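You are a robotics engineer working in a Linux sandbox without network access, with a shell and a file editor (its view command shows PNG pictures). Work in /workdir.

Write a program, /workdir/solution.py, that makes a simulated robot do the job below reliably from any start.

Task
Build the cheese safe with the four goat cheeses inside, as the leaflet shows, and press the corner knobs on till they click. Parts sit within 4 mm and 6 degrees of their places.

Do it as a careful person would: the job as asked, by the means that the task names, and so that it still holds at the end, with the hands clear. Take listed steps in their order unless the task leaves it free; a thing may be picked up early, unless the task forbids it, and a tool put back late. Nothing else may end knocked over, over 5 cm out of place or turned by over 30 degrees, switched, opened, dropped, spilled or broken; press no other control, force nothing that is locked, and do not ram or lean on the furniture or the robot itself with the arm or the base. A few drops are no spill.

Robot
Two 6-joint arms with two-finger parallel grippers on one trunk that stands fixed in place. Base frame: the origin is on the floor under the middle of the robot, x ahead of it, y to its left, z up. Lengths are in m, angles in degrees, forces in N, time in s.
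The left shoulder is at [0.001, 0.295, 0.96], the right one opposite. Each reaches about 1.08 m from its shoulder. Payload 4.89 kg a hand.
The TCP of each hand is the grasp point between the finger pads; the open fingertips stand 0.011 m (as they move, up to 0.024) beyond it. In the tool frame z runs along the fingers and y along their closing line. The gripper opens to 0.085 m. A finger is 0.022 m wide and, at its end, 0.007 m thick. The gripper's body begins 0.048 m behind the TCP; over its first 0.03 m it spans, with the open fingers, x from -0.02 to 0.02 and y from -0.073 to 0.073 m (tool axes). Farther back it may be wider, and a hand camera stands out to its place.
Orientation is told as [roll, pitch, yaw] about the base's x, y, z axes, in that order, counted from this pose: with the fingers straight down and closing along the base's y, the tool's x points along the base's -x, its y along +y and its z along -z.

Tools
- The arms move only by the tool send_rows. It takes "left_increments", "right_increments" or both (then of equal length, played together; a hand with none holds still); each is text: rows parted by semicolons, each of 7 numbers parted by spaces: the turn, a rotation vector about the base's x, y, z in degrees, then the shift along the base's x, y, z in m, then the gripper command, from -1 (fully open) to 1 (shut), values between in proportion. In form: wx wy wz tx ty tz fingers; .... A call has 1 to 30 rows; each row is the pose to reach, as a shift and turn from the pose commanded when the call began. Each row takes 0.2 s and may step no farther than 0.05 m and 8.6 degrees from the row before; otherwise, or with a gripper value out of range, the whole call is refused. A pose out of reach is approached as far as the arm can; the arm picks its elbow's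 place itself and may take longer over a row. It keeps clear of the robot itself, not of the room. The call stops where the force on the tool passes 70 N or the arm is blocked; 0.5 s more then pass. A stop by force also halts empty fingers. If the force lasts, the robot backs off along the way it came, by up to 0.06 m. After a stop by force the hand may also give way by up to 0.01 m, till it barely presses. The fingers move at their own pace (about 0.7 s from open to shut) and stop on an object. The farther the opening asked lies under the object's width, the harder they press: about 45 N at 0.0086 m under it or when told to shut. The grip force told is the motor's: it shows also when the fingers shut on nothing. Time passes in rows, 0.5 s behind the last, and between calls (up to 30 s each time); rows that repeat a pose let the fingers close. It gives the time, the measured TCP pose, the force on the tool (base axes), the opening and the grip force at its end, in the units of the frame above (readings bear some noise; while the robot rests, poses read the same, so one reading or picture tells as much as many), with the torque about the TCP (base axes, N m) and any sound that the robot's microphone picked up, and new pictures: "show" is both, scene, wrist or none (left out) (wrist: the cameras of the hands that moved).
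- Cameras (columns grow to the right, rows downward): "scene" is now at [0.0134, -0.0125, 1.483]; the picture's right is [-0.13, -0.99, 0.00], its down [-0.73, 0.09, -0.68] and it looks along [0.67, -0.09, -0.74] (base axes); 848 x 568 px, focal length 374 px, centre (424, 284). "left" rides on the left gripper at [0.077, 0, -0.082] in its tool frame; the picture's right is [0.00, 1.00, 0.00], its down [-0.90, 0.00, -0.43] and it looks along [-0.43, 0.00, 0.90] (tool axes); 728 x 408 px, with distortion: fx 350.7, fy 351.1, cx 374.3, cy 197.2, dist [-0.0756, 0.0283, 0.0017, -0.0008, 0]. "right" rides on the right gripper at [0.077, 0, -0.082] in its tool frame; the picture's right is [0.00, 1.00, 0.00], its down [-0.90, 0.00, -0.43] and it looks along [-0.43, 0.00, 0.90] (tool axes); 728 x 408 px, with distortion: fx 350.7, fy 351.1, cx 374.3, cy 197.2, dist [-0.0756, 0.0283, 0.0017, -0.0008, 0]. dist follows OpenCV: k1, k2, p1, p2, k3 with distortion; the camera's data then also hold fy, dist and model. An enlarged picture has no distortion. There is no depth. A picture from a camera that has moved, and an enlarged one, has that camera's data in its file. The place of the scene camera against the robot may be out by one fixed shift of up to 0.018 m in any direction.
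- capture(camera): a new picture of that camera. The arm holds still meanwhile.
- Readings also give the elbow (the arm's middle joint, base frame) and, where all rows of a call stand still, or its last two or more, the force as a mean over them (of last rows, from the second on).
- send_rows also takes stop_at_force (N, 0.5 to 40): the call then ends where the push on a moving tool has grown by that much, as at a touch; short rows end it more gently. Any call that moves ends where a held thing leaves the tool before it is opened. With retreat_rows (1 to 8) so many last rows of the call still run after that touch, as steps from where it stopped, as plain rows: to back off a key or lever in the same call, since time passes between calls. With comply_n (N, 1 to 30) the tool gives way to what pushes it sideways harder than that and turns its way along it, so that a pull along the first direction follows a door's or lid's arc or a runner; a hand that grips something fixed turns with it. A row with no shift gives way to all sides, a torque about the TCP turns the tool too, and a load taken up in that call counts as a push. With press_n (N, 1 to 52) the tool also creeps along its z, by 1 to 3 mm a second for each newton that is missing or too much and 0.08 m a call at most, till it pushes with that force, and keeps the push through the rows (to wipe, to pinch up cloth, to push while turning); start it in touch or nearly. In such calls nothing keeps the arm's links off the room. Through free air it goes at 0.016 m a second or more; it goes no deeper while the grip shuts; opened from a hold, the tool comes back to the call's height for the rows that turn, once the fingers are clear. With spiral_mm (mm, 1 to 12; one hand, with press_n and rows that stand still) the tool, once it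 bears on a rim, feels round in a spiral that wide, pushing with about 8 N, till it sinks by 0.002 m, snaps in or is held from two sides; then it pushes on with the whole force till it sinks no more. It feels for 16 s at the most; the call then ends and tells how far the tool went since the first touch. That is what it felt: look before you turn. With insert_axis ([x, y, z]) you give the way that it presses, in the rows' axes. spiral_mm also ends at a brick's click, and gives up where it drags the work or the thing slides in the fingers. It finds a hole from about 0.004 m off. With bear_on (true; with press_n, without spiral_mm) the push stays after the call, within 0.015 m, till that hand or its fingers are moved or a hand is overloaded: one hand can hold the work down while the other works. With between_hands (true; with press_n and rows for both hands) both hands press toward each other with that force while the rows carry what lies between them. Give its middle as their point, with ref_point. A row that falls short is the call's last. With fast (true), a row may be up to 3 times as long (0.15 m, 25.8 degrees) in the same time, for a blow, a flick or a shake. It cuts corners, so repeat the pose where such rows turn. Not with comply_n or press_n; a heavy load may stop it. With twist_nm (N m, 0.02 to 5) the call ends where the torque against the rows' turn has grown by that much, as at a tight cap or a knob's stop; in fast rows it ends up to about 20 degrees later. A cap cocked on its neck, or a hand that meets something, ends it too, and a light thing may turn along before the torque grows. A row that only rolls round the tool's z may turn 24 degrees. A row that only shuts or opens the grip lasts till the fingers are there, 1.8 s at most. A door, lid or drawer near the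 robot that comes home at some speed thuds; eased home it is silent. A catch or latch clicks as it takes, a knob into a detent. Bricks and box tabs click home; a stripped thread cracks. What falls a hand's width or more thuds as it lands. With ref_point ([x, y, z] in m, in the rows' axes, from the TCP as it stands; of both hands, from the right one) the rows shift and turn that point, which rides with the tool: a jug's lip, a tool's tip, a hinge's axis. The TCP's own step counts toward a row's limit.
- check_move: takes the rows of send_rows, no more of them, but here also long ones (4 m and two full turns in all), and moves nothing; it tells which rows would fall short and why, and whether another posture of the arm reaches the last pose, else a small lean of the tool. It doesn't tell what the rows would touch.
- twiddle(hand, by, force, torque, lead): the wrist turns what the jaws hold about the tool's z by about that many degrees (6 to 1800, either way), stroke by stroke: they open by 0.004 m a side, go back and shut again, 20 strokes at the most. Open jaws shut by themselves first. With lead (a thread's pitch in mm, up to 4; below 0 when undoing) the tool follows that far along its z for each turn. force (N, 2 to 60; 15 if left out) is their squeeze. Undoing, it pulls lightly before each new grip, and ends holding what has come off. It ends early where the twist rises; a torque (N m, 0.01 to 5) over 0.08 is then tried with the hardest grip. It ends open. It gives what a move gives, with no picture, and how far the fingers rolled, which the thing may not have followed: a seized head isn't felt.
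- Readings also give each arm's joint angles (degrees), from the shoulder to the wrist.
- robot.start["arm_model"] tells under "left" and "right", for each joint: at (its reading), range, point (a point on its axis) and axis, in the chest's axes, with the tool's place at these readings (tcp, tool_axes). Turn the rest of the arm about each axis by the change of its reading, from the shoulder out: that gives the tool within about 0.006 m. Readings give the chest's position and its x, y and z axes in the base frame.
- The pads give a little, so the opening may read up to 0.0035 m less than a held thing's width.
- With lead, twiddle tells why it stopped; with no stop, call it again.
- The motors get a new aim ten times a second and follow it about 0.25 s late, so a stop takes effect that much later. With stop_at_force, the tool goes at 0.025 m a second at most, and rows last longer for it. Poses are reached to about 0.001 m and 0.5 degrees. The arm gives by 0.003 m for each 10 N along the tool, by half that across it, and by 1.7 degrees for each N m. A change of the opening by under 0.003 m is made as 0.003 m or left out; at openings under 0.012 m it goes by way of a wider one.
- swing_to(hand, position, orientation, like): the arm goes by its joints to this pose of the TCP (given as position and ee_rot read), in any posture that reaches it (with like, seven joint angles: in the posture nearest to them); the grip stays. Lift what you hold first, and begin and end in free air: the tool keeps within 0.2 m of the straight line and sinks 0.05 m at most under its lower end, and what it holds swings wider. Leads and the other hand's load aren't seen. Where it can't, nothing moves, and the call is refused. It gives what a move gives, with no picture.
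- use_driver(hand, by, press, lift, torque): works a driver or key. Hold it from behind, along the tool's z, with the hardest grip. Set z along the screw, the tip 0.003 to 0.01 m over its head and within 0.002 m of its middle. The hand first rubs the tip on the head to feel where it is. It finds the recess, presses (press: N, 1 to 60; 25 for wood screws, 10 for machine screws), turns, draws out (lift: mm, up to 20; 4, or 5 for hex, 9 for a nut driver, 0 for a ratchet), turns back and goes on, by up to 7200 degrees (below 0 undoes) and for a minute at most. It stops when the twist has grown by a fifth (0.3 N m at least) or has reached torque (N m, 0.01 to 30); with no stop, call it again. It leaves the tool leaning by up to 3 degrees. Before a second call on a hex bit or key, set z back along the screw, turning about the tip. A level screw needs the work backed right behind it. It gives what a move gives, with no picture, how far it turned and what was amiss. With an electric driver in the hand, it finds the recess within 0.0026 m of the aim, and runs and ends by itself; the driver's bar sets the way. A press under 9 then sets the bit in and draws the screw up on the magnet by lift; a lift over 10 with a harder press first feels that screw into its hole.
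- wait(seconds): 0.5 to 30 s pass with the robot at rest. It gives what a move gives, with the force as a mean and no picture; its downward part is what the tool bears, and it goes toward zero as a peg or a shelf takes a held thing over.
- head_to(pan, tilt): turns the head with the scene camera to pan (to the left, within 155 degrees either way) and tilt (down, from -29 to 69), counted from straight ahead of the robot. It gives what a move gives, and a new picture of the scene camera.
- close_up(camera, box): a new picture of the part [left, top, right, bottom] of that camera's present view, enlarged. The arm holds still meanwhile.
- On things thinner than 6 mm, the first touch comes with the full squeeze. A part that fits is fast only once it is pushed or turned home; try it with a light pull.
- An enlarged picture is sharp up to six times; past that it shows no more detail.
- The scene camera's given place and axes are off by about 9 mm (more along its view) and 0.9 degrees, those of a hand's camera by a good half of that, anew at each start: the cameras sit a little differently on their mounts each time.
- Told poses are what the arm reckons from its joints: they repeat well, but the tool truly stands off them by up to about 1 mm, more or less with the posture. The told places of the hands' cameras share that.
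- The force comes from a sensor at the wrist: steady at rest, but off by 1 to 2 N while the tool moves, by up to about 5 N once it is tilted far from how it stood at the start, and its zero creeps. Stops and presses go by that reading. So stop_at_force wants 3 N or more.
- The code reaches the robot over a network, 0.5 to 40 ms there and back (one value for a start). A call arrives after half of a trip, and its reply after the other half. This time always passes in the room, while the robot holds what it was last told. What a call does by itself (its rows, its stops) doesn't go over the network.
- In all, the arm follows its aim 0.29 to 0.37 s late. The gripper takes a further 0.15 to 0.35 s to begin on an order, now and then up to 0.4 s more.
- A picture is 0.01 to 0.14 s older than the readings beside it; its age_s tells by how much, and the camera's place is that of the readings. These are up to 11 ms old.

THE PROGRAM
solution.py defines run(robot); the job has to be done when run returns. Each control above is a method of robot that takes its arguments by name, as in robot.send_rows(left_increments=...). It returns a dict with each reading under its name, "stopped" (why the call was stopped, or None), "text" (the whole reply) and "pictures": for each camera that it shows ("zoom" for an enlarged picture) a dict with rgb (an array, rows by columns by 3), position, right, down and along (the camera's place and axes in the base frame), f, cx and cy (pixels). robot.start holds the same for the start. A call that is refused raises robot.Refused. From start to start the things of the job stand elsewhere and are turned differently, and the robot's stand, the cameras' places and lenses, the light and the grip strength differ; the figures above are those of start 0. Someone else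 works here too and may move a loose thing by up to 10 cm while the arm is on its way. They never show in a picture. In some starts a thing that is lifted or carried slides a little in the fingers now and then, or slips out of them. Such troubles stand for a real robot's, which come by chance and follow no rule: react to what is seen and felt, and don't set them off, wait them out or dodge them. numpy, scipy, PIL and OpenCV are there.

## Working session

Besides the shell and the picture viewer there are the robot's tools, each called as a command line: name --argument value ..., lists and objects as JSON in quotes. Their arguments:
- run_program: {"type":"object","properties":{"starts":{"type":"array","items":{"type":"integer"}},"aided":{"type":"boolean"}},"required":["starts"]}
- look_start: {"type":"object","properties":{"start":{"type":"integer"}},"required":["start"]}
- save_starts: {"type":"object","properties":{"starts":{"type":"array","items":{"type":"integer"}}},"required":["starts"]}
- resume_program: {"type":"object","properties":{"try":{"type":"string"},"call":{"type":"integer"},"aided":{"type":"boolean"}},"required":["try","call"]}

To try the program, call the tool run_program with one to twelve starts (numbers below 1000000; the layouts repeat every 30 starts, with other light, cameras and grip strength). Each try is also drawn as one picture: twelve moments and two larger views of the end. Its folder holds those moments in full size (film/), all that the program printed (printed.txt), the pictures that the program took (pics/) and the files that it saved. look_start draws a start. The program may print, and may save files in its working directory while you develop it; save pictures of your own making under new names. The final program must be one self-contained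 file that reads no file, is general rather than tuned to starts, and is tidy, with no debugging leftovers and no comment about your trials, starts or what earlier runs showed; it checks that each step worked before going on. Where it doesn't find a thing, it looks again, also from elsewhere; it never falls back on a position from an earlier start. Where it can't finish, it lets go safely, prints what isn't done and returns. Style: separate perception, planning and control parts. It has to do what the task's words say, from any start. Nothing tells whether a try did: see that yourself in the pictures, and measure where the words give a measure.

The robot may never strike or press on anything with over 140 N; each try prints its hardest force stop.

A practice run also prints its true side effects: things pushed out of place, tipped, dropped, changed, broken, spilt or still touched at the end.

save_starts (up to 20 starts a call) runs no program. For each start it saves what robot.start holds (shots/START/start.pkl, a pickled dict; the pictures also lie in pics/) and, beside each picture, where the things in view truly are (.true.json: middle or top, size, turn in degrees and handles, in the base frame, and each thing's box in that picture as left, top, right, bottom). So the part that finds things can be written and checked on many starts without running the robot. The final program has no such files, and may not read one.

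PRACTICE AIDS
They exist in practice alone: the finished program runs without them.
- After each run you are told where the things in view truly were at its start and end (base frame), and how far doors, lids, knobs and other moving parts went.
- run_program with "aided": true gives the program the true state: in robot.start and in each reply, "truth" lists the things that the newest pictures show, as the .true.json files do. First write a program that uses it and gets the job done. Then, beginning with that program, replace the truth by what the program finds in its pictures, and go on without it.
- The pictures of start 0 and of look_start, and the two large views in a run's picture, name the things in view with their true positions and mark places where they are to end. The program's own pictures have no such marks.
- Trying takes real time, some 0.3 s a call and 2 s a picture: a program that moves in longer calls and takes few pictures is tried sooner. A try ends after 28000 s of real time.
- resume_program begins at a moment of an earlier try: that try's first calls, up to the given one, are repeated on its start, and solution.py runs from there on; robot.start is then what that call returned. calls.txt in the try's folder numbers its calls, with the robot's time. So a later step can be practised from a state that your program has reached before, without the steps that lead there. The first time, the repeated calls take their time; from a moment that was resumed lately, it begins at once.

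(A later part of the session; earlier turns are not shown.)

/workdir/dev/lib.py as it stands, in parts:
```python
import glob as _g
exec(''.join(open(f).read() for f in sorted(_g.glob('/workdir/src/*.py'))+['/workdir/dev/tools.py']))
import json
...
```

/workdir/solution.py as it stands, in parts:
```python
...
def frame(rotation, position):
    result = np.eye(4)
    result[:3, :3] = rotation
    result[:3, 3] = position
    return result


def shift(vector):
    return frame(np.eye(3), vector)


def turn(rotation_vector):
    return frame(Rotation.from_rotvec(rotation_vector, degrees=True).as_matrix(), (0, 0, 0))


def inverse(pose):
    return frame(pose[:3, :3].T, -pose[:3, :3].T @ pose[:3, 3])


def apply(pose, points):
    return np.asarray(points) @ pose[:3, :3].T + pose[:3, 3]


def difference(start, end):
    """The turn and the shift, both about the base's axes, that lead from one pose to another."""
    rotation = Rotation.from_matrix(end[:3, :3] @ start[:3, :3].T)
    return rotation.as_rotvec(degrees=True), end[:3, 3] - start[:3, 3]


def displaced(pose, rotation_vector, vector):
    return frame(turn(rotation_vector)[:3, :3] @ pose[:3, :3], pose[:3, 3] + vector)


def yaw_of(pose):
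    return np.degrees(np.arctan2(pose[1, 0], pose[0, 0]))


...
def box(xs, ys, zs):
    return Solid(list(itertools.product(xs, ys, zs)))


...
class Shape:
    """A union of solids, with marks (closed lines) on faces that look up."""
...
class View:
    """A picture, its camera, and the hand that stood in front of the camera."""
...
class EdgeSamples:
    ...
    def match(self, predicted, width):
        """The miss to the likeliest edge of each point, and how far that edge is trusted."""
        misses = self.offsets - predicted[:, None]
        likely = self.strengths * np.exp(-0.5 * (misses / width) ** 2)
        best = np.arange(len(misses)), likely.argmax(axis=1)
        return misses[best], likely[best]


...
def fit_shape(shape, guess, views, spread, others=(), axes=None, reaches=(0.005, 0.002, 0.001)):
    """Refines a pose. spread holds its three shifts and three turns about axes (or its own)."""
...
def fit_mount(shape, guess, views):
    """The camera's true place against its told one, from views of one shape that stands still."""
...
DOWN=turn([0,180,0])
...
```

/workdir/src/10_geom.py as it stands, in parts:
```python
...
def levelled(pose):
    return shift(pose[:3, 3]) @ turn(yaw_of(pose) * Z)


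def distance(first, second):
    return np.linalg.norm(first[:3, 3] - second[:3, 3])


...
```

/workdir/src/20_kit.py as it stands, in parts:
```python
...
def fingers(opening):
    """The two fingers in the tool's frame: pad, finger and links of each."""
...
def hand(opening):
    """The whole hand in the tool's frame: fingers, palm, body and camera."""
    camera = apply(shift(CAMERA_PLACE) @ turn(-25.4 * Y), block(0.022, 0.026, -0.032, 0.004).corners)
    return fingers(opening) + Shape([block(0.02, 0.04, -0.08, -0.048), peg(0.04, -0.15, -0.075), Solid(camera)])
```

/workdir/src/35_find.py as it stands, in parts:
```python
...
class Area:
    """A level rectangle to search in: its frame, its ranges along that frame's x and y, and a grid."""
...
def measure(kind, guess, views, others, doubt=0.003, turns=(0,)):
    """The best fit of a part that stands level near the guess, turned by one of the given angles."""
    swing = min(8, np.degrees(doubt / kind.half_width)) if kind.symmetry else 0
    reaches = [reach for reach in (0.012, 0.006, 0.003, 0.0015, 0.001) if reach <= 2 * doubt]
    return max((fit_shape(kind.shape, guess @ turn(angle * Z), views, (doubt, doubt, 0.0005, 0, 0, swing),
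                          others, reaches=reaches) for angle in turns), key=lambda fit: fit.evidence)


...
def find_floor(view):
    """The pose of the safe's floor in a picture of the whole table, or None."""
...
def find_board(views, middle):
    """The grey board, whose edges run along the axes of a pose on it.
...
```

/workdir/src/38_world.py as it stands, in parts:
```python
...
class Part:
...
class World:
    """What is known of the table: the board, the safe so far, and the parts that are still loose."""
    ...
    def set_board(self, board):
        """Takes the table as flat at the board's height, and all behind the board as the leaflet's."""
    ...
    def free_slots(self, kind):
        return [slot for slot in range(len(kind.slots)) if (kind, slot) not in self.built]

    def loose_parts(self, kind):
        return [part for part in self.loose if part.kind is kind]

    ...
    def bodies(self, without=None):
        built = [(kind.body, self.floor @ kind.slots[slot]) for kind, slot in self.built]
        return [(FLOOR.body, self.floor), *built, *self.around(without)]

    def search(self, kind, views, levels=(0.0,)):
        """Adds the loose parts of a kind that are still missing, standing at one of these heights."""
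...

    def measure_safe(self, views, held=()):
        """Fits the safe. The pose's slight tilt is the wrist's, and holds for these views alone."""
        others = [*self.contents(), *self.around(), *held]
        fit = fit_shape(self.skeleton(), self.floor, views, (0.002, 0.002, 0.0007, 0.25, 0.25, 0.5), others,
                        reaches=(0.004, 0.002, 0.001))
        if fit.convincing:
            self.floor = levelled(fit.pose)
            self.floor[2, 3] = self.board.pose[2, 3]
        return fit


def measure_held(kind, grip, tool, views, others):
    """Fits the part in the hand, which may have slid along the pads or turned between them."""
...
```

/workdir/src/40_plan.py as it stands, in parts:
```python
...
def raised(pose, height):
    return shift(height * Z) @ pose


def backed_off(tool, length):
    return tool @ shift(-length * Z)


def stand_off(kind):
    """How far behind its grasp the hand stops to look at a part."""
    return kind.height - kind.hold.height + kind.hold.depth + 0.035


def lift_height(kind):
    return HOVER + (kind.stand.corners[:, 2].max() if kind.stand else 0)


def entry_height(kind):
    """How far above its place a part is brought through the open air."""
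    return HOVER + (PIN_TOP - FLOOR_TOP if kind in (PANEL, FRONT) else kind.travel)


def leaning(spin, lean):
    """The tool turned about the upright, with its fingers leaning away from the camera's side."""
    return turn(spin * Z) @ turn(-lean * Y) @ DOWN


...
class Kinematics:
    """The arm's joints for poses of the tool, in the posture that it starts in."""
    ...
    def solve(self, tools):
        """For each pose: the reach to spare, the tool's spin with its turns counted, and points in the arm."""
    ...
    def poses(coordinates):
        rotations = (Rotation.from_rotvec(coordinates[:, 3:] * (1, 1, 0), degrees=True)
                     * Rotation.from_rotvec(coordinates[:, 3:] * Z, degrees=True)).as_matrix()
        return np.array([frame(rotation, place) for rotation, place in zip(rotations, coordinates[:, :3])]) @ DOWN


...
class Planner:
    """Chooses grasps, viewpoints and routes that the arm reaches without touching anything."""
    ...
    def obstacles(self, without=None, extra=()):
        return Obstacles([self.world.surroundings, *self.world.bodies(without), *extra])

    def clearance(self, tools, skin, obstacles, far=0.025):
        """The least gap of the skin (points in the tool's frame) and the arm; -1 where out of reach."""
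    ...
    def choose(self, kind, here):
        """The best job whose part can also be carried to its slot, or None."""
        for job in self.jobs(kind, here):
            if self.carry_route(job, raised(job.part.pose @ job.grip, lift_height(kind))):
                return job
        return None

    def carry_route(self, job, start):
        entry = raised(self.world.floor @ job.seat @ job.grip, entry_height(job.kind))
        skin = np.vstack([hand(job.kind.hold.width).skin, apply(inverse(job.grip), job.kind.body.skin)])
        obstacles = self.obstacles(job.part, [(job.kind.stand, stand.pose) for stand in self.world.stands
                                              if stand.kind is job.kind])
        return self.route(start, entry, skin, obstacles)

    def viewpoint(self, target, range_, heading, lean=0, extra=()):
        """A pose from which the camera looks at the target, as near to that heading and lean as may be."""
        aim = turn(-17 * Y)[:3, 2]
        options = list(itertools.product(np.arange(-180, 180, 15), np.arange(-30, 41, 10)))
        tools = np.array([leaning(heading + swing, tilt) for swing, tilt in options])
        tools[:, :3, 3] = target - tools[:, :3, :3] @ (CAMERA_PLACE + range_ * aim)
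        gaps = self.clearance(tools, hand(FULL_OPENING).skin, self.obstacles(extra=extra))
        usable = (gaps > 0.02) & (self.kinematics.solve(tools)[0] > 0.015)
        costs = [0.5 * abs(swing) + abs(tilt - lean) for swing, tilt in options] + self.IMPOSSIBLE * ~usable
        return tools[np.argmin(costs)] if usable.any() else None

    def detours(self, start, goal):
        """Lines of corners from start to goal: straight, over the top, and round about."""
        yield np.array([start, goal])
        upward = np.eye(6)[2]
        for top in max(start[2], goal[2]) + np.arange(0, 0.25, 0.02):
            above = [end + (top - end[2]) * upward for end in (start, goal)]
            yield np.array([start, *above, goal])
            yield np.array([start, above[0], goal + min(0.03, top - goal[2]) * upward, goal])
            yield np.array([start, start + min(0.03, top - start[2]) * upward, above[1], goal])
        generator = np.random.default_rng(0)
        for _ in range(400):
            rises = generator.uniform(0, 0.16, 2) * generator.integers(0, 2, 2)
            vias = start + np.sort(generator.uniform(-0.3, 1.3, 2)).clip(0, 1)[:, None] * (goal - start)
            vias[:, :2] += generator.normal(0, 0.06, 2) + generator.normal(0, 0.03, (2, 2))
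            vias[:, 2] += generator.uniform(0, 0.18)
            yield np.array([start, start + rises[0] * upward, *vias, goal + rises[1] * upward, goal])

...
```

View /workdir/view/m.png

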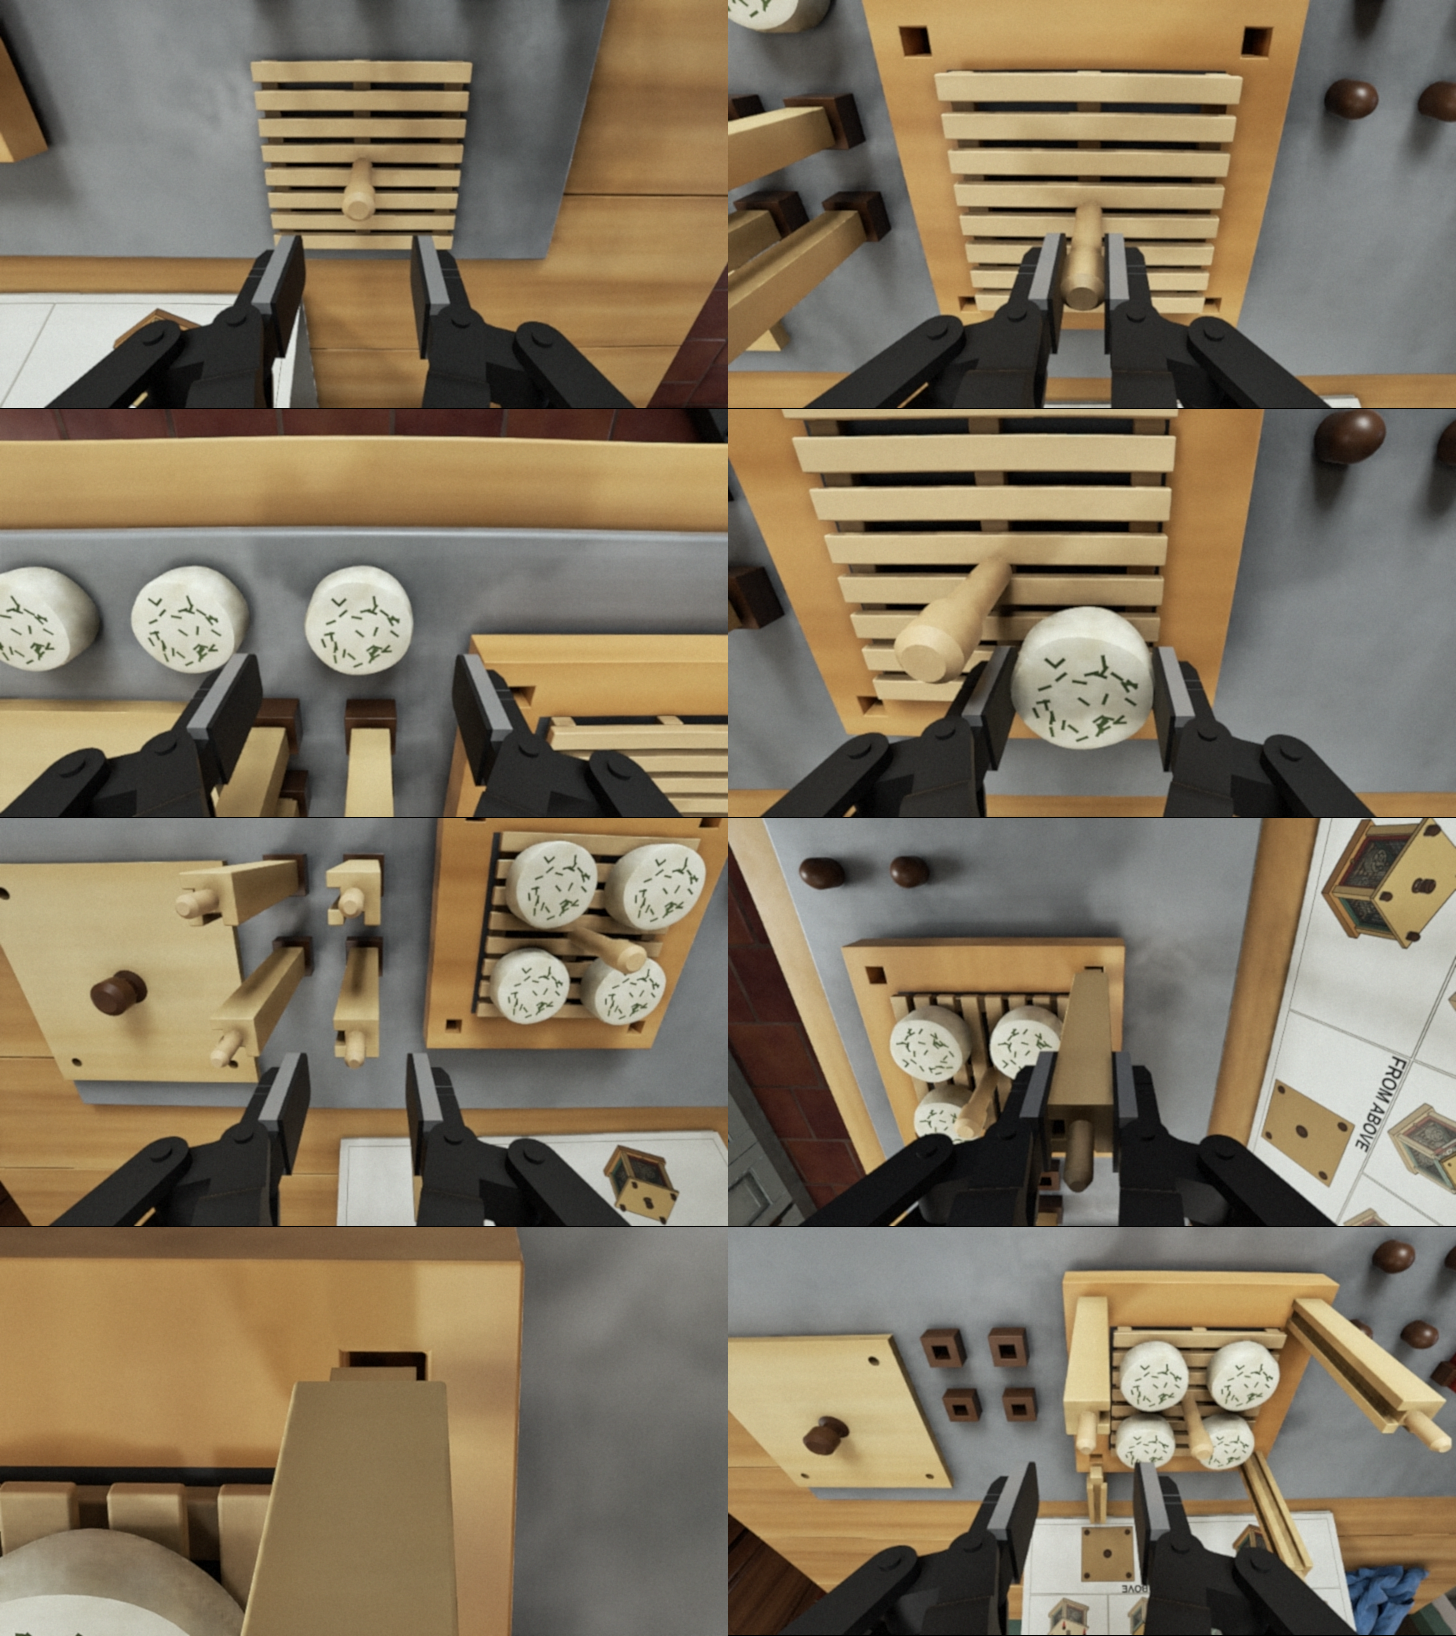

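```bash
cd /workdir; cat dev/e4.py; cat runs/007_start0/pics/005_right.json; ls runs/007_start0/pics | head -20; python - <<'E'
import pickle,numpy as np
from PIL import Image
p=pickle.load(open('runs/007_start0/rack_pre.pkl','rb'))
print(np.abs(np.asarray(Image.open('runs/007_start0/pics/005_right.png').convert('RGB')).astype(int)-p['rgb']).max())
print(p['truth'])
for s in range(30):
    st=pickle.load(open(f'shots/{s}/start.pkl','rb')); print(s,st['left_position'],st['left_ee_rot'],st['right_position'],st['right_ee_rot'],st['head pan, tilt'],st['chest position'])
E
```

```text
def run(robot):
    g=Rig(robot); K=Kinematics(robot.start,'right'); T0=time.time()
    fl=[t for t in robot.start['truth'] if t['name']=='cheese safe floor'][0]
    O=np.array([*fl['centre'][:2],0.742]); a=np.radians(fl['yaw'])
    U=np.array([np.cos(a),np.sin(a),0]);V=np.array([-np.sin(a),np.cos(a),0]);Z=np.array([0,0,1.])
    W=lambda u,v,z:O+u*U+v*V+z*Z
    known=[]
    def chk(tag,r):
        for t in r.get('truth') or []:
            if not any(k['name']==t['name'] and np.linalg.norm(np.subtract(k['centre'],t['centre']))<0.003 for k in known):
                known.append(t); d=np.array(t['centre'])-O
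                if tag: print('NEW',tag,t['name'],np.array([d@U,d@V,d[2]]),t['yaw'],t['tilt'])
    def cap(n,cam='right'):
        t0=time.time(); r=robot.capture(camera=cam); g.save(n,r['pictures'][cam],r); chk(n,r)
        if n in('s0','scene'): print('capture',time.time()-t0)
    chk('',robot.start)
    g.move('left',[0.45,0.35,1.1]); g.verbose=False
    cap('scene','scene')
    g.move('right',W(-0.3,0.0,0.28),[0,15,45]); cap('s0')
    g.move('right',W(0.0,-0.02,0.26),[0,0,45]); cap('s1')
    g.move('right',W(0.2,-0.12,0.26),[0,-10,10]); cap('s2')
    for n,p,e in [('rack',W(-0.3,0.105,0.1),[0,0,45]),('ch1',W(0.15,-0.125,0.05),[0,0,45]),('ch2',W(0.23,-0.125,0.05),[0,0,45]),('ch3',W(0.30,-0.125,0.05),[0,-20,20]),('ch4',W(0.37,-0.125,0.05),[0,-30,10]),
                  ('post',W(0.145,-0.035,0.19),[0,0,45]),('pan',W(-0.305,-0.06,0.15),[0,0,45]),('knob',W(-0.14,-0.08,0.06),[0,0,45])]:
        q=g.cmd['right'][0].copy(); 
        if not n.startswith('ch') or n=='ch1':
            q[2]=0.742+0.21; q[:2]=K.base[:2]+(q[:2]-K.base[:2])*min(1,0.86/np.linalg.norm(q[:2]-K.base[:2])); g.move('right',q,hold=0)
            q=p.copy(); q[2]=0.742+0.21; g.move('right',q,e,hold=0)
        g.move('right',p,e); cap(n)
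    print('total',time.time()-T0,g.last['t'])
{"position": [0.6345, -0.0343, 0.9532], "right": [-0.709, 0.7052, 0.003], "down": [0.638, 0.6398, 0.4285], "along": [0.3004, 0.3057, -0.9035], "f": 350.7, "cx": 374.3, "cy": 197.2, "fy": 351.1, "dist": [-0.0756, 0.0283, 0.0017, -0.0008, 0], "model": "radial", "age_s": 0.096}000_left.json
000_left.png
000_right.json
000_right.png
000_scene.json
000_scene.png
002_scene.json
002_scene.png
003_zoom.json
003_zoom.png
005_right.json
005_right.png
010_right.json
010_right.png
015_right.json
015_right.png
018_right.json
018_right.png
025_right.json
025_right.png
0
[{'name': 'cheese safe floor', 'centre': [0.829, -0.267, 0.757], 'size': [0.19, 0.19, 0.03], 'yaw': -45.0, 'tilt': 0, 'foot_top_z': [0.742, 0.772]}, {'name': 'drying rack', 'centre': [0.691, 0.019, 0.776], 'size': [0.124, 0.124, 0.069], 'yaw': -45.0, 'tilt': 0, 'foot_top_z': [0.742, 0.811]}, {'name': 'goat cheese', 'centre': [0.861, -0.448, 0.753], 'size': [0.05, 0.05, 0.022], 'yaw': -45.0, 'tilt': 0, 'foot_top_z': [0.742, 0.764]}, {'name': 'goat cheese', 'centre': [0.917, -0.504, 0.753], 'size': [0.05, 0.05, 0.022], 'yaw': -45.0, 'tilt': 0, 'foot_top_z': [0.742, 0.764]}, {'name': 'goat cheese', 'centre': [0.974, -0.561, 0.753], 'size': [0.05, 0.05, 0.022], 'yaw': -45.0, 'tilt': 0, 'foot_top_z': [0.742, 0.764]}, {'name': 'goat cheese', 'centre': [1.03, -0.617, 0.753], 'size': [0.05, 0.05, 0.022], 'yaw': -45.0, 'tilt': 0, 'foot_top_z': [0.742, 0.764]}, {'name': 'grooved post', 'centre': [0.906, -0.395, 0.82], 'size': [0.02, 0.02, 0.157], 'yaw': -45.0, 'tilt': 0, 'foot_top_z': [0.742, 0.899]}, {'name': 'grooved post', 'centre': [0.945, -0.433, 0.82], 'size': [0.02, 0.02, 0.157], 'yaw': -45.0, 'tilt': 0, 'foot_top_z': [0.742, 0.899]}, {'name': 'grooved post', 'centre': [0.949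, -0.352, 0.82], 'size': [0.02, 0.02, 0.157], 'yaw': -45.0, 'tilt': 0, 'foot_top_z': [0.742, 0.899]}, {'name': 'grooved post', 'centre': [0.988, -0.391, 0.82], 'size': [0.02, 0.02, 0.157], 'yaw': -45.0, 'tilt': 0, 'foot_top_z': [0.742, 0.899]}, {'name': 'gauze panel', 'centre': [0.489, -0.016, 0.801], 'size': [0.139, 0.007, 0.117], 'yaw': 45.0, 'tilt': 0, 'foot_top_z': [0.742, 0.859]}, {'name': 'gauze panel', 'centre': [0.529, -0.055, 0.801], 'size': [0.139, 0.007, 0.117], 'yaw': 45.0, 'tilt': 0, 'foot_top_z': [0.742, 0.859]}, {'name': 'gauze panel', 'centre': [0.569, -0.095, 0.801], 'size': [0.139, 0.007, 0.117], 'yaw': 45.0, 'tilt': 0, 'foot_top_z': [0.742, 0.859]}, {'name': 'front panel', 'centre': [0.612, -0.138, 0.801], 'size': [0.139, 0.017, 0.117], 'yaw': 45.0, 'tilt': 0, 'foot_top_z': [0.742, 0.859]}, {'name': 'safe roof', 'centre': [1.105, -0.472, 0.762], 'size': [0.19, 0.19, 0.04], 'yaw': -45.0, 'tilt': 0, 'foot_top_z': [0.742, 0.782]}, {'name': 'corner knob', 'centre': [0.614, -0.206, 0.753], 'size': [0.02, 0.02, 0.023], 'yaw': -45.0, 'tilt': 0, 'foot_top_z': [0.742, 0.765]}]
0 [0.5592, 0.0373, 1.0574] [0.1, 0.0, 0.1] [0.4678, -0.5221, 1.0824] [0.0, 0.0, 0.0] [-7.2, 47.4] [0.0, -0.0, 0.9601]
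1 [0.5606, -0.0138, 1.0828] [0.0, 0.0, 0.0] [0.5563, -0.507, 1.0915] [0.0, -0.1, 0.0] [-12.0, 47.2] [-0.0, 0.0, 0.9601]
2 [0.6456, 0.0341, 0.9996] [0.1, 0.0, -0.3] [0.4444, -0.4583, 1.0218] [-0.1, 0.0, 0.0] [-13.3, 46.8] [0.0002, -0.0001, 0.96]
3 [0.4732, 0.0272, 1.1004] [-0.1, 0.0, -0.1] [0.4411, -0.4516, 1.0352] [-0.1, -0.3, -0.1] [-1.9, 40.4] [-0.0001, -0.0, 0.9601]
4 [0.5567, 0.066, 1.0469] [0.0, 0.0, 0.0] [0.57, -0.5154, 1.0427] [0.1, 0.0, 0.0] [-15.1, 46.7] [-0.0, 0.0002, 0.96]
5 [0.5584, 0.0477, 1.0908] [0.0, 0.0, 0.0] [0.5486, -0.4723, 1.0541] [0.0, 0.0, 0.0] [-7.0, 47.5] [0.0, 0.0, 0.96]
6 [0.5609, -0.0208, 1.0507] [0.0, 0.1, 0.0] [0.553, -0.466, 1.0435] [0.0, 0.0, 0.0] [-14.1, 46.5] [0.0001, 0.0, 0.9601]
7 [0.5581, 0.0556, 1.0642] [0.1, -0.1, 0.0] [0.4497, -0.4894, 1.0154] [0.0, 0.0, 0.0] [-13.2, 46.8] [-0.0, -0.0001, 0.9601]
8 [0.5607, -0.0064, 1.0306] [0.0, 0.0, 0.0] [0.5715, -0.5206, 1.0104] [0.0, 0.0, 0.1] [-13.3, 46.7] [0.0001, 0.0001, 0.9602]
9 [0.6089, 0.0128, 0.9913] [0.0, 0.0, -0.1] [0.5012, -0.4095, 1.0928] [0.0, -0.1, -0.1] [-13.9, 46.8] [-0.0002, 0.0001, 0.9598]
10 [0.4742, 0.0021, 1.1001] [-0.1, 0.0, 0.1] [0.5263, -0.4284, 0.9994] [-0.1, -0.2, 0.0] [-7.3, 47.7] [-0.0001, 0.0, 0.96]
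11 [0.5603, 0.0123, 1.0717] [0.0, 0.1, 0.1] [0.556, -0.4746, 0.9964] [0.0, 0.0, 0.0] [-12.0, 47.0] [-0.0002, -0.0001, 0.9602]
12 [0.4737, 0.0147, 1.0992] [0.0, 0.2, 0.1] [0.4577, -0.4083, 1.0688] [-0.2, 0.0, -0.2] [-8.5, 47.8] [-0.0, 0.0001, 0.9601]
13 [0.5604, 0.003, 1.096] [0.0, 0.0, 0.0] [0.5834, -0.5418, 1.0837] [0.0, 0.0, -0.1] [-12.4, 46.7] [0.0001, -0.0, 0.96]
14 [0.5605, -0.0036, 1.0147] [0.0, 0.0, 0.0] [0.5214, -0.5609, 0.9974] [0.0, 0.0, 0.0] [-13.8, 46.5] [0.0001, -0.0001, 0.9601]
15 [0.5603, -0.0175, 1.0679] [0.0, 0.0, 0.0] [0.4938, -0.4158, 1.0686] [0.0, 0.0, 0.0] [-14.5, 47.1] [0.0, -0.0001, 0.96]
16 [0.6297, 0.0112, 0.9989] [0.0, 0.0, 0.0] [0.5459, -0.5833, 1.0394] [0.0, 0.0, 0.0] [-8.6, 47.4] [-0.0001, -0.0001, 0.96]
17 [0.5605, -0.0258, 1.0193] [0.1, 0.0, 0.0] [0.5373, -0.5304, 1.0605] [0.0, 0.0, 0.0] [-14.0, 46.3] [0.0, -0.0, 0.9602]
18 [0.5572, 0.0571, 1.0279] [0.0, 0.0, 0.0] [0.4522, -0.49, 1.0066] [-0.1, 0.0, 0.0] [-13.5, 46.9] [-0.0, 0.0001, 0.96]
19 [0.5569, 0.0646, 1.0682] [0.0, 0.0, 0.0] [0.5088, -0.573, 1.0356] [0.0, -0.1, 0.0] [-11.1, 47.6] [0.0002, 0.0, 0.9601]
20 [0.5573, 0.0583, 1.0292] [-0.1, 0.0, 0.0] [0.4856, -0.4335, 1.0777] [0.0, -0.1, 0.0] [-15.4, 47.0] [0.0, -0.0, 0.96]
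21 [0.6057, 0.048, 0.9999] [0.0, 0.0, 0.1] [0.564, -0.4957, 1.0023] [0.0, 0.0, 0.0] [-9.0, 47.7] [-0.0001, 0.0001, 0.9602]
22 [0.6042, 0.0811, 1.0619] [0.0, -0.1, 0.0] [0.529, -0.4105, 1.056] [0.0, -0.1, -0.1] [-14.8, 46.9] [-0.0001, -0.0, 0.96]
23 [0.5612, -0.0121, 1.0628] [0.0, -0.1, 0.1] [0.4436, -0.4725, 1.0624] [-0.1, -0.1, 0.0] [-11.8, 47.2] [-0.0002, -0.0, 0.9601]
24 [0.5599, -0.0057, 1.0403] [0.1, 0.0, 0.0] [0.4722, -0.5486, 1.0446] [0.0, 0.0, -0.1] [-11.0, 46.9] [0.0002, 0.0002, 0.9599]
25 [0.6437, 0.0623, 0.9974] [0.0, 0.0, 0.0] [0.5815, -0.5174, 1.063] [0.0, 0.1, -0.1] [-8.4, 47.2] [-0.0001, 0.0001, 0.96]
26 [0.6088, 0.0557, 1.0178] [0.0, 0.0, -0.1] [0.6137, -0.478, 1.0809] [-0.1, -0.1, -0.1] [-7.2, 47.8] [0.0001, -0.0, 0.9602]
27 [0.6135, -0.0155, 0.9987] [0.0, 0.0, 0.0] [0.5128, -0.5516, 1.0291] [0.1, 0.1, 0.1] [-6.6, 48.6] [0.0001, -0.0003, 0.9599]
28 [0.4736, 0.0088, 1.0997] [0.0, 0.0, 0.0] [0.4288, -0.4789, 1.002] [0.0, 0.0, 0.0] [-10.1, 47.0] [-0.0001, 0.0, 0.9601]
29 [0.5591, -0.039, 1.025] [0.0, 0.0, 0.0] [0.5449, -0.5836, 1.0831] [0.0, 0.0, 0.1] [-13.0, 46.6] [0.0, 0.0002, 0.96]
```

```bash
cd /workdir; python - <<'E'
import re
s=open('src/40_plan.py').read()
old=s[s.index('    def viewpoint('):s.index('    def detours(')]
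new='''    def viewpoint(self, target, height, heading, lean, obstacles):
        """A pose at that height over the target with the camera on it, about that heading and lean; or None."""
        options = list(itertools.product(np.arange(-180, 180, 15), np.arange(-20, 41, 10)))
        tools = np.array([leaning(heading + swing, tilt) for swing, tilt in options])
        cameras, sights = tools[:, :3, :3] @ CAMERA_PLACE, tools[:, :3, :3] @ turn(-17 * Y)[:3, 2]
        tools[:, :3, 3] = target - cameras + sights * (height + cameras[:, 2:]) / sights[:, 2:]
        gaps = self.clearance(tools, hand(FULL_OPENING).skin, obstacles)
        usable = (gaps > 0.02) & (self.kinematics.solve(tools)[0] > 0.015)
        costs = [0.3 * abs(swing) + abs(tilt - lean) for swing, tilt in options] + self.IMPOSSIBLE * ~usable
        return tools[np.argmin(costs)] if usable.any() else None

'''
s=s.replace(old,new)
open('src/40_plan.py','w').write(s)
E
cat > src/50_arm.py <<'E'


# ======================================================================================
# Control
# ======================================================================================

class Mishap(Exception):
    """A step went wrong; the text says how."""


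def steps(start, goal, length=0.049):
    """The poses of a straight move, no farther apart than a row may be."""
    rotation, vector = difference(start, goal)
    count = int(np.ceil(max(np.linalg.norm(vector) / length, np.linalg.norm(rotation) / 8.5, 0.5)))
    return [displaced(start, rotation * share, vector * share) for share in np.arange(1, count + 1) / count]


class Arm:
    """One arm with its gripper and its camera."""

    CALL_ROWS = 30

    def __init__(self, robot, side):
        self.robot = robot
        self.side = side
        self.readings = robot.start
        self.opening = FULL_OPENING
        self.mount = np.eye(4)

    def reading(self, name):
        return self.readings[f"{self.side}_{name}"]

    @property
    def pose(self):
        rotation = Rotation.from_euler("xyz", self.reading("ee_rot"), degrees=True)
        return frame(rotation.as_matrix(), self.reading("position")) @ DOWN

    @property
    def width(self):
        return self.reading("gripper_width")

    def play(self, poses, length=0.049, **options):
        """Moves through the poses, and tells whether that went without a stop."""
        start = self.pose
        rows = [row for a, b in zip([start, *poses], poses) for row in steps(a, b, length)]
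        fingers_command = 1 - 2 * self.opening / FULL_OPENING
        for first in range(0, len(rows), self.CALL_ROWS):
            batch = rows[first:first + self.CALL_ROWS]
            text = ";".join(" ".join(f"{value:.5f}" for value in np.r_[(*difference(start, row), fingers_command)])
                            for row in batch)
            self.readings = self.robot.send_rows(**{f"{self.side}_increments": text}, **options)
            if self.readings["stopped"]:
                return False
            start = batch[-1]
        return True

    def move(self, *poses, **options):
        """Moves through the poses, in what should be free air."""
        if not self.play(poses, **options):
            raise Mishap(f"the arm was stopped ({self.readings['stopped']})")
        if distance(self.pose, poses[-1]) > 0.005:
            raise Mishap("the arm fell short of its aim")

    def settle(self, goal, lever):
        """Moves to the pose and corrects until a point this far below the tool is where it should be."""
        point = apply(inverse(goal), goal[:3, 3] - lever * Z)
        for _ in range(4):
            self.move(goal)
            miss = np.linalg.norm((apply(self.pose, point) - apply(goal, point))[:2])
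            if miss < 0.0004 and np.abs(difference(self.pose, goal)[0]).max() < 0.25:
                break

    def set_opening(self, opening):
        self.opening = opening
        self.play([self.pose])

    def look(self):
        picture = self.robot.capture(camera=self.side)["pictures"][self.side]
        return View(picture, self.mount, [(fingers(round(self.width, 3)), self.pose)])
E
cat > src/60_build.py <<'E'


class Builder:
    """Carries out the leaflet's steps, and checks each."""

    PARKED = shift((0.45, 0.35, 1.1)) @ DOWN
    STATIONS = ((0, 0, 20), (0.3, 60, 10), (0, 180, 0), (0, 90, 0), (-0.3, 90, 0))
    SURVEY_HEIGHT = 0.25
    SEARCH_ORDER = (FRONT, PANEL, ROOF, RACK, CHEESE, POST, KNOB)

    def __init__(self, robot):
        self.robot = robot
        self.arm = Arm(robot, "right")
        self.kinematics = Kinematics(robot.start, "right")
        self.world = self.planner = None

    def build(self):
        Arm(self.robot, "left").move(self.PARKED)
        self.survey()
        for kind in LEAFLET_STEPS:
            self.fill(kind)

    def fill(self, kind):
        while self.world.free_slots(kind):
            note("checkpoint", self)
            job = self.pick(kind)
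            self.place(job)

    def find_work(self):
        """The board, roughly, from the head's camera."""
        for direction in (None, (0, 45), (-30, 45), (30, 45)):
            reply = (self.robot.capture(camera="scene") if direction is None
                     else self.robot.head_to(pan=direction[0], tilt=direction[1]))
            view = View(reply["pictures"]["scene"])
            floor = find_floor(view)
            if floor is not None:
                return find_board([view], floor)
        raise Mishap("the safe's floor wasn't found")

    def travel(self, goal, opening, obstacles):
        route = self.planner.route(self.arm.pose, goal, hand(max(opening, self.arm.opening)).skin, obstacles)
        if route is None:
            raise Mishap("there is no free way for the hand")
        self.arm.opening = opening
        self.arm.move(*route)

    def overlook(self, along, heading, lean):
        """A view of the board at this place along it, from above whatever may stand there."""
        board = self.world.board
        unknown = Shape([box(board.xs, board.ys, (0, PIN_TOP))])
        goal = self.planner.viewpoint(apply(board.pose, along * X), self.SURVEY_HEIGHT, yaw_of(board.pose) + heading,
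                                      lean, self.planner.obstacles(extra=[(unknown, board.pose)]))
        if goal is None:
            raise Mishap("the board can't be overlooked")
        self.travel(goal, FULL_OPENING, self.planner.obstacles(extra=[(unknown, board.pose)]))
        return self.arm.look()

    def survey(self):
        """Calibrates the hand's camera on the safe's floor, and finds the parts."""
        board = self.find_work()
        self.world = World(board, board.pose)
        self.planner = Planner(self.kinematics, self.world)
        views = [self.overlook(*station) for station in self.STATIONS]
        floor = find_floor(views[0])
        if floor is None:
            raise Mishap("the safe's floor wasn't found from near by")
        self.arm.mount, fit = fit_mount(FLOOR.shape, floor, views)
        note("mount", self.arm.mount, fit)
        if not fit.convincing:
            raise Mishap("the safe's floor couldn't be measured")
        self.world.set_board(find_board(views, levelled(fit.pose)))
        self.world.floor = self.world.board.pose.copy()
        for kind in self.SEARCH_ORDER:
            self.world.search(kind, views)
        note("surveyed", self.world)

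    def pick(self, kind):
        """Takes up a loose part of this kind, and returns what is to be done with it."""
        arm, world = self.arm, self.world
        for _ in range(8):
            if len(world.loose_parts(kind)) < len(world.free_slots(kind)):
                self.look_for(kind)
            job = self.planner.choose(kind, arm.pose)
            if job is None:
                raise Mishap(f"no {kind.name} can be reached")
            expected = job.part.pose
            self.travel(backed_off(expected @ job.grip, stand_off(kind)), kind.hold.opening, self.planner.obstacles())
            view = arm.look()
            fit = world.measure_loose(job.part, [view])
            note("loose", kind.name, fit, expected)
            if not fit.convincing:
                world.loose.remove(job.part)
                world.search(kind, [view])
            elif distance(expected, fit.pose) < 0.006 and abs(yaw_of(inverse(expected) @ fit.pose)) < 10:
                self.grasp(job)
                return job
        raise Mishap(f"no {kind.name} could be taken")

    def look_for(self, kind):
        views = []
        for station in self.STATIONS:
            views.append(self.overlook(*station))
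            self.world.search(kind, views)
            if len(self.world.loose_parts(kind)) == len(self.world.free_slots(kind)):
                return
        raise Mishap(f"a {kind.name} is missing")

    def grasp(self, job):
        arm, hold = self.arm, job.kind.hold
        grasp = job.part.pose @ job.grip
        arm.move(backed_off(grasp, stand_off(job.kind) - 0.02), grasp, stop_at_force=4)
        arm.set_opening(hold.squeeze)
        if abs(arm.width - hold.width) > 0.003:
            raise Mishap(f"the fingers missed the {job.kind.name}")
        rotation, vector = difference(np.eye(4), inverse(grasp) @ arm.pose)
        job.grip = job.grip @ displaced(np.eye(4), rotation * Y, vector * (X + Z))
        arm.move(raised(arm.pose, lift_height(job.kind)), length=0.01)

    def place(self, job):
        arm, world, kind = self.arm, self.world, job.kind
        route = self.planner.carry_route(job, arm.pose)
        if route is None:
            raise Mishap(f"there is no free way for the {kind.name}")
        world.loose.remove(job.part)
        arm.move(*route, route[-1])
        for _ in range(3):
            seated = self.line_up(job)
            if self.insert(job, seated):
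                break
            arm.move(raised(seated, entry_height(kind)))
        else:
            raise Mishap(f"the {kind.name} doesn't go in")
        arm.set_opening(kind.hold.opening)
        arm.move(backed_off(arm.pose, stand_off(kind)), length=0.02)
        fit = world.measure_placed(kind, job.seat, [arm.look()])
        note("placed", kind.name, fit, world.floor @ job.seat)
        world.built.append((kind, job.slot))

    def line_up(self, job):
        """Holds the part over its place by what the camera shows of both. Returns the tool's pose at the seat."""
        arm, world, kind = self.arm, self.world, job.kind
        for _ in range(4):
            view, tool = arm.look(), arm.pose
            safe = world.measure_safe([view], [(kind.body, tool @ inverse(job.grip))])
            held = measure_held(kind, job.grip, tool, [view], world.bodies())
            note("held", kind.name, safe, held, tool, job)
            if not safe.convincing:
                raise Mishap("the safe isn't where it was")
            if not held.convincing:
                raise Mishap(f"the {kind.name} isn't in the hand as it was taken")
            job.grip = inverse(held.pose) @ tool
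            seated = safe.pose @ job.seat @ job.grip
            over = raised(safe.pose @ job.seat, entry_height(kind))
            miss = np.linalg.norm((apply(over, kind.body.corners) - apply(held.pose, kind.body.corners))[:, :2], axis=1).max()
            note("miss", miss)
            if miss < 0.0008:
                break
            arm.settle(over @ job.grip, kind.hold.height)
        return seated

    def insert(self, job, seated):
        """Lowers the part into its place, and tells whether it got there."""
        arm, kind = self.arm, job.kind
        arm.move(raised(seated, kind.travel + 0.003), stop_at_force=5)
        if kind.travel:
            arm.settle(raised(seated, kind.travel + 0.003), kind.hold.height)
        arm.play([raised(seated, -0.003 - 0.0003 * kind.force)], stop_at_force=kind.force)
        gap = arm.pose[2, 3] - seated[2, 3]
        note("gap", kind.name, gap)
        return gap < 0.002


def run(robot):
    builder = Builder(robot)
    try:
        builder.build()
    except Mishap as mishap:
        print(f"Not finished: {mishap}.")
E
python - <<'E'
s=open('/workdir/src/38_world.py').read()
s=s.replace('''    def measure_safe(self''','''    def measure_loose(self, part, views):
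        """Fits a loose part anew, and keeps the result if it convinces."""
        others = self.bodies(without=part)
        fit = measure(part.kind, part.pose, views, others, 0.002)
        if fit.quality < 0.85:
            starts = [part.pose @ shift(along * X) for along in (-0.016, -0.008, 0.008, 0.016)]
            fit = max([fit, *(measure(part.kind, start, views, others, 0.003) for start in starts)],
                      key=lambda fit: fit.evidence)
        if fit.convincing:
            part.pose = fit.pose
        return fit

    def measure_placed(self, kind, seat, views):
        """Fits a part that has just been put into the safe."""
        return fit_shape(kind.shape, self.floor @ seat, views, (0.002, 0.002, 0.002, 0.5, 0.5, 2 * bool(kind.symmetry)),
                         self.bodies(), reaches=(0.004, 0.002, 0.001))

    def measure_safe(self''')
open('/workdir/src/38_world.py','w').write(s)
E
cat > dev/harness.py <<'E'


# ---- development harness ----
import pickle as _pk, time as _time, traceback as _tb, base64 as _b64, zlib as _zl
np.set_printoptions(precision=4,suppress=True,linewidth=250)
_KINDS={k.name:k for k in (FLOOR,*LEAFLET_STEPS)}
_NAMES={'rack':'drying rack','cheese':'goat cheese','post':'grooved post','gauze panel':'gauze panel','front panel':'front panel','roof':'safe roof','knob':'corner knob','floor':'cheese safe floor'}
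class _S: n=0; log=None; truth=[]; verbose=False; notes=[]; t=0; quiet=False; cpu=0
def _log(*a,show=False):
    s=' '.join(str(x) for x in a)
    if _S.log: _S.log.write(s+'\n'); _S.log.flush()
    if (show or _S.verbose) and not _S.quiet: print(s)
def _d(a,b):
    r,v=difference(a,b); R=a[:3,:3].T
    return '(%.1f %.1f %.1f mm; %.1f %.1f %.1f)'%(*(1000*R@v),*(R@r))
def _true(name,pose,kind=None):
    k=_KINDS[name]; c=apply(pose,k.height/2*Z)
    T=[t for t in _S.truth if t['name']==_NAMES[name]]
    if not T: return ''
    t=min(T,key=lambda t:np.linalg.norm(c-t['centre']))
    e=1000*pose[:3,:3].T@(c-t['centre'])
    return 'err(%.1f %.1f %.1f; yaw %.1f tilt %s)'%(*e,(yaw_of(pose)-t['yaw']+180)%360-180,t['tilt'])
def _state(b):
    w=b.world
    return dict(mount=b.arm.mount,opening=b.arm.opening,board=(w.board.pose,w.board.xs,w.board.ys),floor=w.floor,built=[(k.name,s) for k,s in w.built],
                loose=[(p.kind.name,p.pose) for p in w.loose],stands=[(p.kind.name,p.pose) for p in w.stands],kin=b.kinematics.__dict__)
def _restore(b,s):
    b.kinematics.__dict__.update(s['kin']); b.arm.mount=s['mount']; b.arm.opening=s['opening']
    w=b.world=World(Area(*s['board']),s['floor']); b.planner=Planner(b.kinematics,w)
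    w.built=[(_KINDS[k],i) for k,i in s['built']]; w.loose=[Part(_KINDS[k],p) for k,p in s['loose']]; w.stands=[Part(_KINDS[k],p) for k,p in s['stands']]
def note(tag,*a):
    _S.notes.append((_S.n,tag,*a))
    if tag=='checkpoint':
        if _S.rec: _pk.dump(('checkpoint',_S.n,_state(a[0])),_S.rec); _S.rec.flush()
        _log('== call',_S.n,'t %.0f cpu %.0f'%(_S.t,_time.process_time()),'built',len(a[0].world.built))
    elif tag=='mount': _log('mount',_d(np.eye(4),a[0]),'q %.2f'%a[1].quality,'floor',a[1].pose[:3,3],_true('floor',a[1].pose),show=True)
    elif tag=='surveyed':
        w=a[0]; _log('found',{k.name[:5]:len(w.loose_parts(k)) for k in LEAFLET_STEPS},show=True)
        for p in w.loose: _log('  ',p.kind.name,(inverse(w.floor)@p.pose)[:3,3],round(yaw_of(inverse(w.floor)@p.pose),1),_true(p.kind.name,p.pose))
    elif tag=='loose': _log(' loose',a[0],'q %.2f/%.0f'%(a[1].quality,a[1].length),_d(a[2],a[1].pose),_true(a[0],a[1].pose))
    elif tag=='placed': _log(' placed',a[0],'q %.2f/%.0f'%(a[1].quality,a[1].length),_d(a[2],a[1].pose),_true(a[0],a[2]))
    elif tag=='held':
        name,safe,held,tool,job=a
        _log(' held',name,'safe q %.2f/%.0f'%(safe.quality,safe.length),_true('floor',safe.pose),'held q %.2f/%.0f'%(held.quality,held.length),'vs grip',_d(tool@inverse(job.grip),held.pose),'vs seat',_d(safe.pose@job.seat,held.pose),_true(name,held.pose))
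    elif tag=='route': pass
    else: _log(' ',tag,*[round(float(x),4) if isinstance(x,(float,np.floating)) else x for x in a],show=tag in('trouble',))
_S.rec=None
class _Recorder:
    def __init__(s,robot):
        s._r=robot; s.start=robot.start; s.Refused=robot.Refused; s._save('start',{},robot.start)
    def _save(s,name,kw,r):
        if r.get('truth'): _S.truth=r['truth']
        _S.t=r.get('t',_S.t)
        if _S.rec:
            q=dict(r); q['pictures']={c:{**p,'rgb':cv2.imencode('.png',np.ascontiguousarray(p['rgb']),[cv2.IMWRITE_PNG_COMPRESSION,1])[1]} for c,p in (r.get('pictures') or {}).items()}
            _pk.dump((name,kw,q),_S.rec); _S.rec.flush()
        if 'right_position' in r and name!='start':
            ex=[l for l in r['text'].split('\n') if not l.startswith(('left_','right_','chest','head','t:','right joints','left joints','stopped'))]
            rows=kw.get('right_increments','').split(';')
            _log('   #%d %.1f %s n%d'%(_S.n,r['t'],name,len(rows)),{k:v for k,v in kw.items() if 'incr' not in k} or '',r['right_position'],r['right_ee_rot'],'F',r['right_ft_force'],'M',r['right_moment'],'w',r['right_gripper_width'],r['right_gripper_force'],(r['stopped'] or '')[:90],ex or '')
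        elif name!='start': _log('   #%d %s'%(_S.n,name))
    def __getattr__(s,name):
        def call(**kw):
            _S.n+=1
            r=getattr(s._r,name)(**kw); s._save(name,kw,r); return r
        return call
_run=run
def run(robot):
    _S.log=open('log.txt','w'); _S.rec=open('rec.pkl','wb')
    if _RESUME:
        state=_pk.loads(_zl.decompress(_b64.b64decode(_RESUME)))
        Builder.survey=lambda b:_restore(b,state); Builder.PARKED=Arm(robot,'left').pose
        robot.start.setdefault('arm_model',None); Kinematics.__init__=lambda *a:None
    try: _run(_Recorder(robot))
    except Exception: _log(_tb.format_exc(),show=True)
    _log('end: calls',_S.n,'t',_S.t,'cpu %.0f'%_time.process_time(),show=True)
E
cat > dev/build.py <<'E'
"""python dev/build.py final | dev [--resume TRY CALL] [--patch file]"""
import glob,sys,re,pickle,base64,zlib
src=''.join(open(f).read() for f in sorted(glob.glob('/workdir/src/*.py')))
a=sys.argv[1:]
if a[0]=='final':
    src=''.join(l for l in src.splitlines(True) if not re.match(r'\s*note\(',l))
else:
    res=''
    if '--resume' in a:
        i=a.index('--resume'); f=open(f'/workdir/runs/{a[i+1]}/rec.pkl','rb'); st=None
        while True:
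            try: e=pickle.load(f)
            except EOFError: break
            if e[0]=='checkpoint' and e[1]==int(a[i+2]): st=e[2]
        res=base64.b64encode(zlib.compress(pickle.dumps(st))).decode(); assert st
    src+=open('/workdir/dev/harness.py').read()+f'\n_RESUME={res!r}\n'
    if '--patch' in a: src+=open(a[a.index('--patch')+1]).read()
compile(src,'solution.py','exec'); open('/workdir/solution.py','w').write(src); print(len(src.splitlines()),'lines')
E
python dev/build.py dev
```

```text
1487 lines
```

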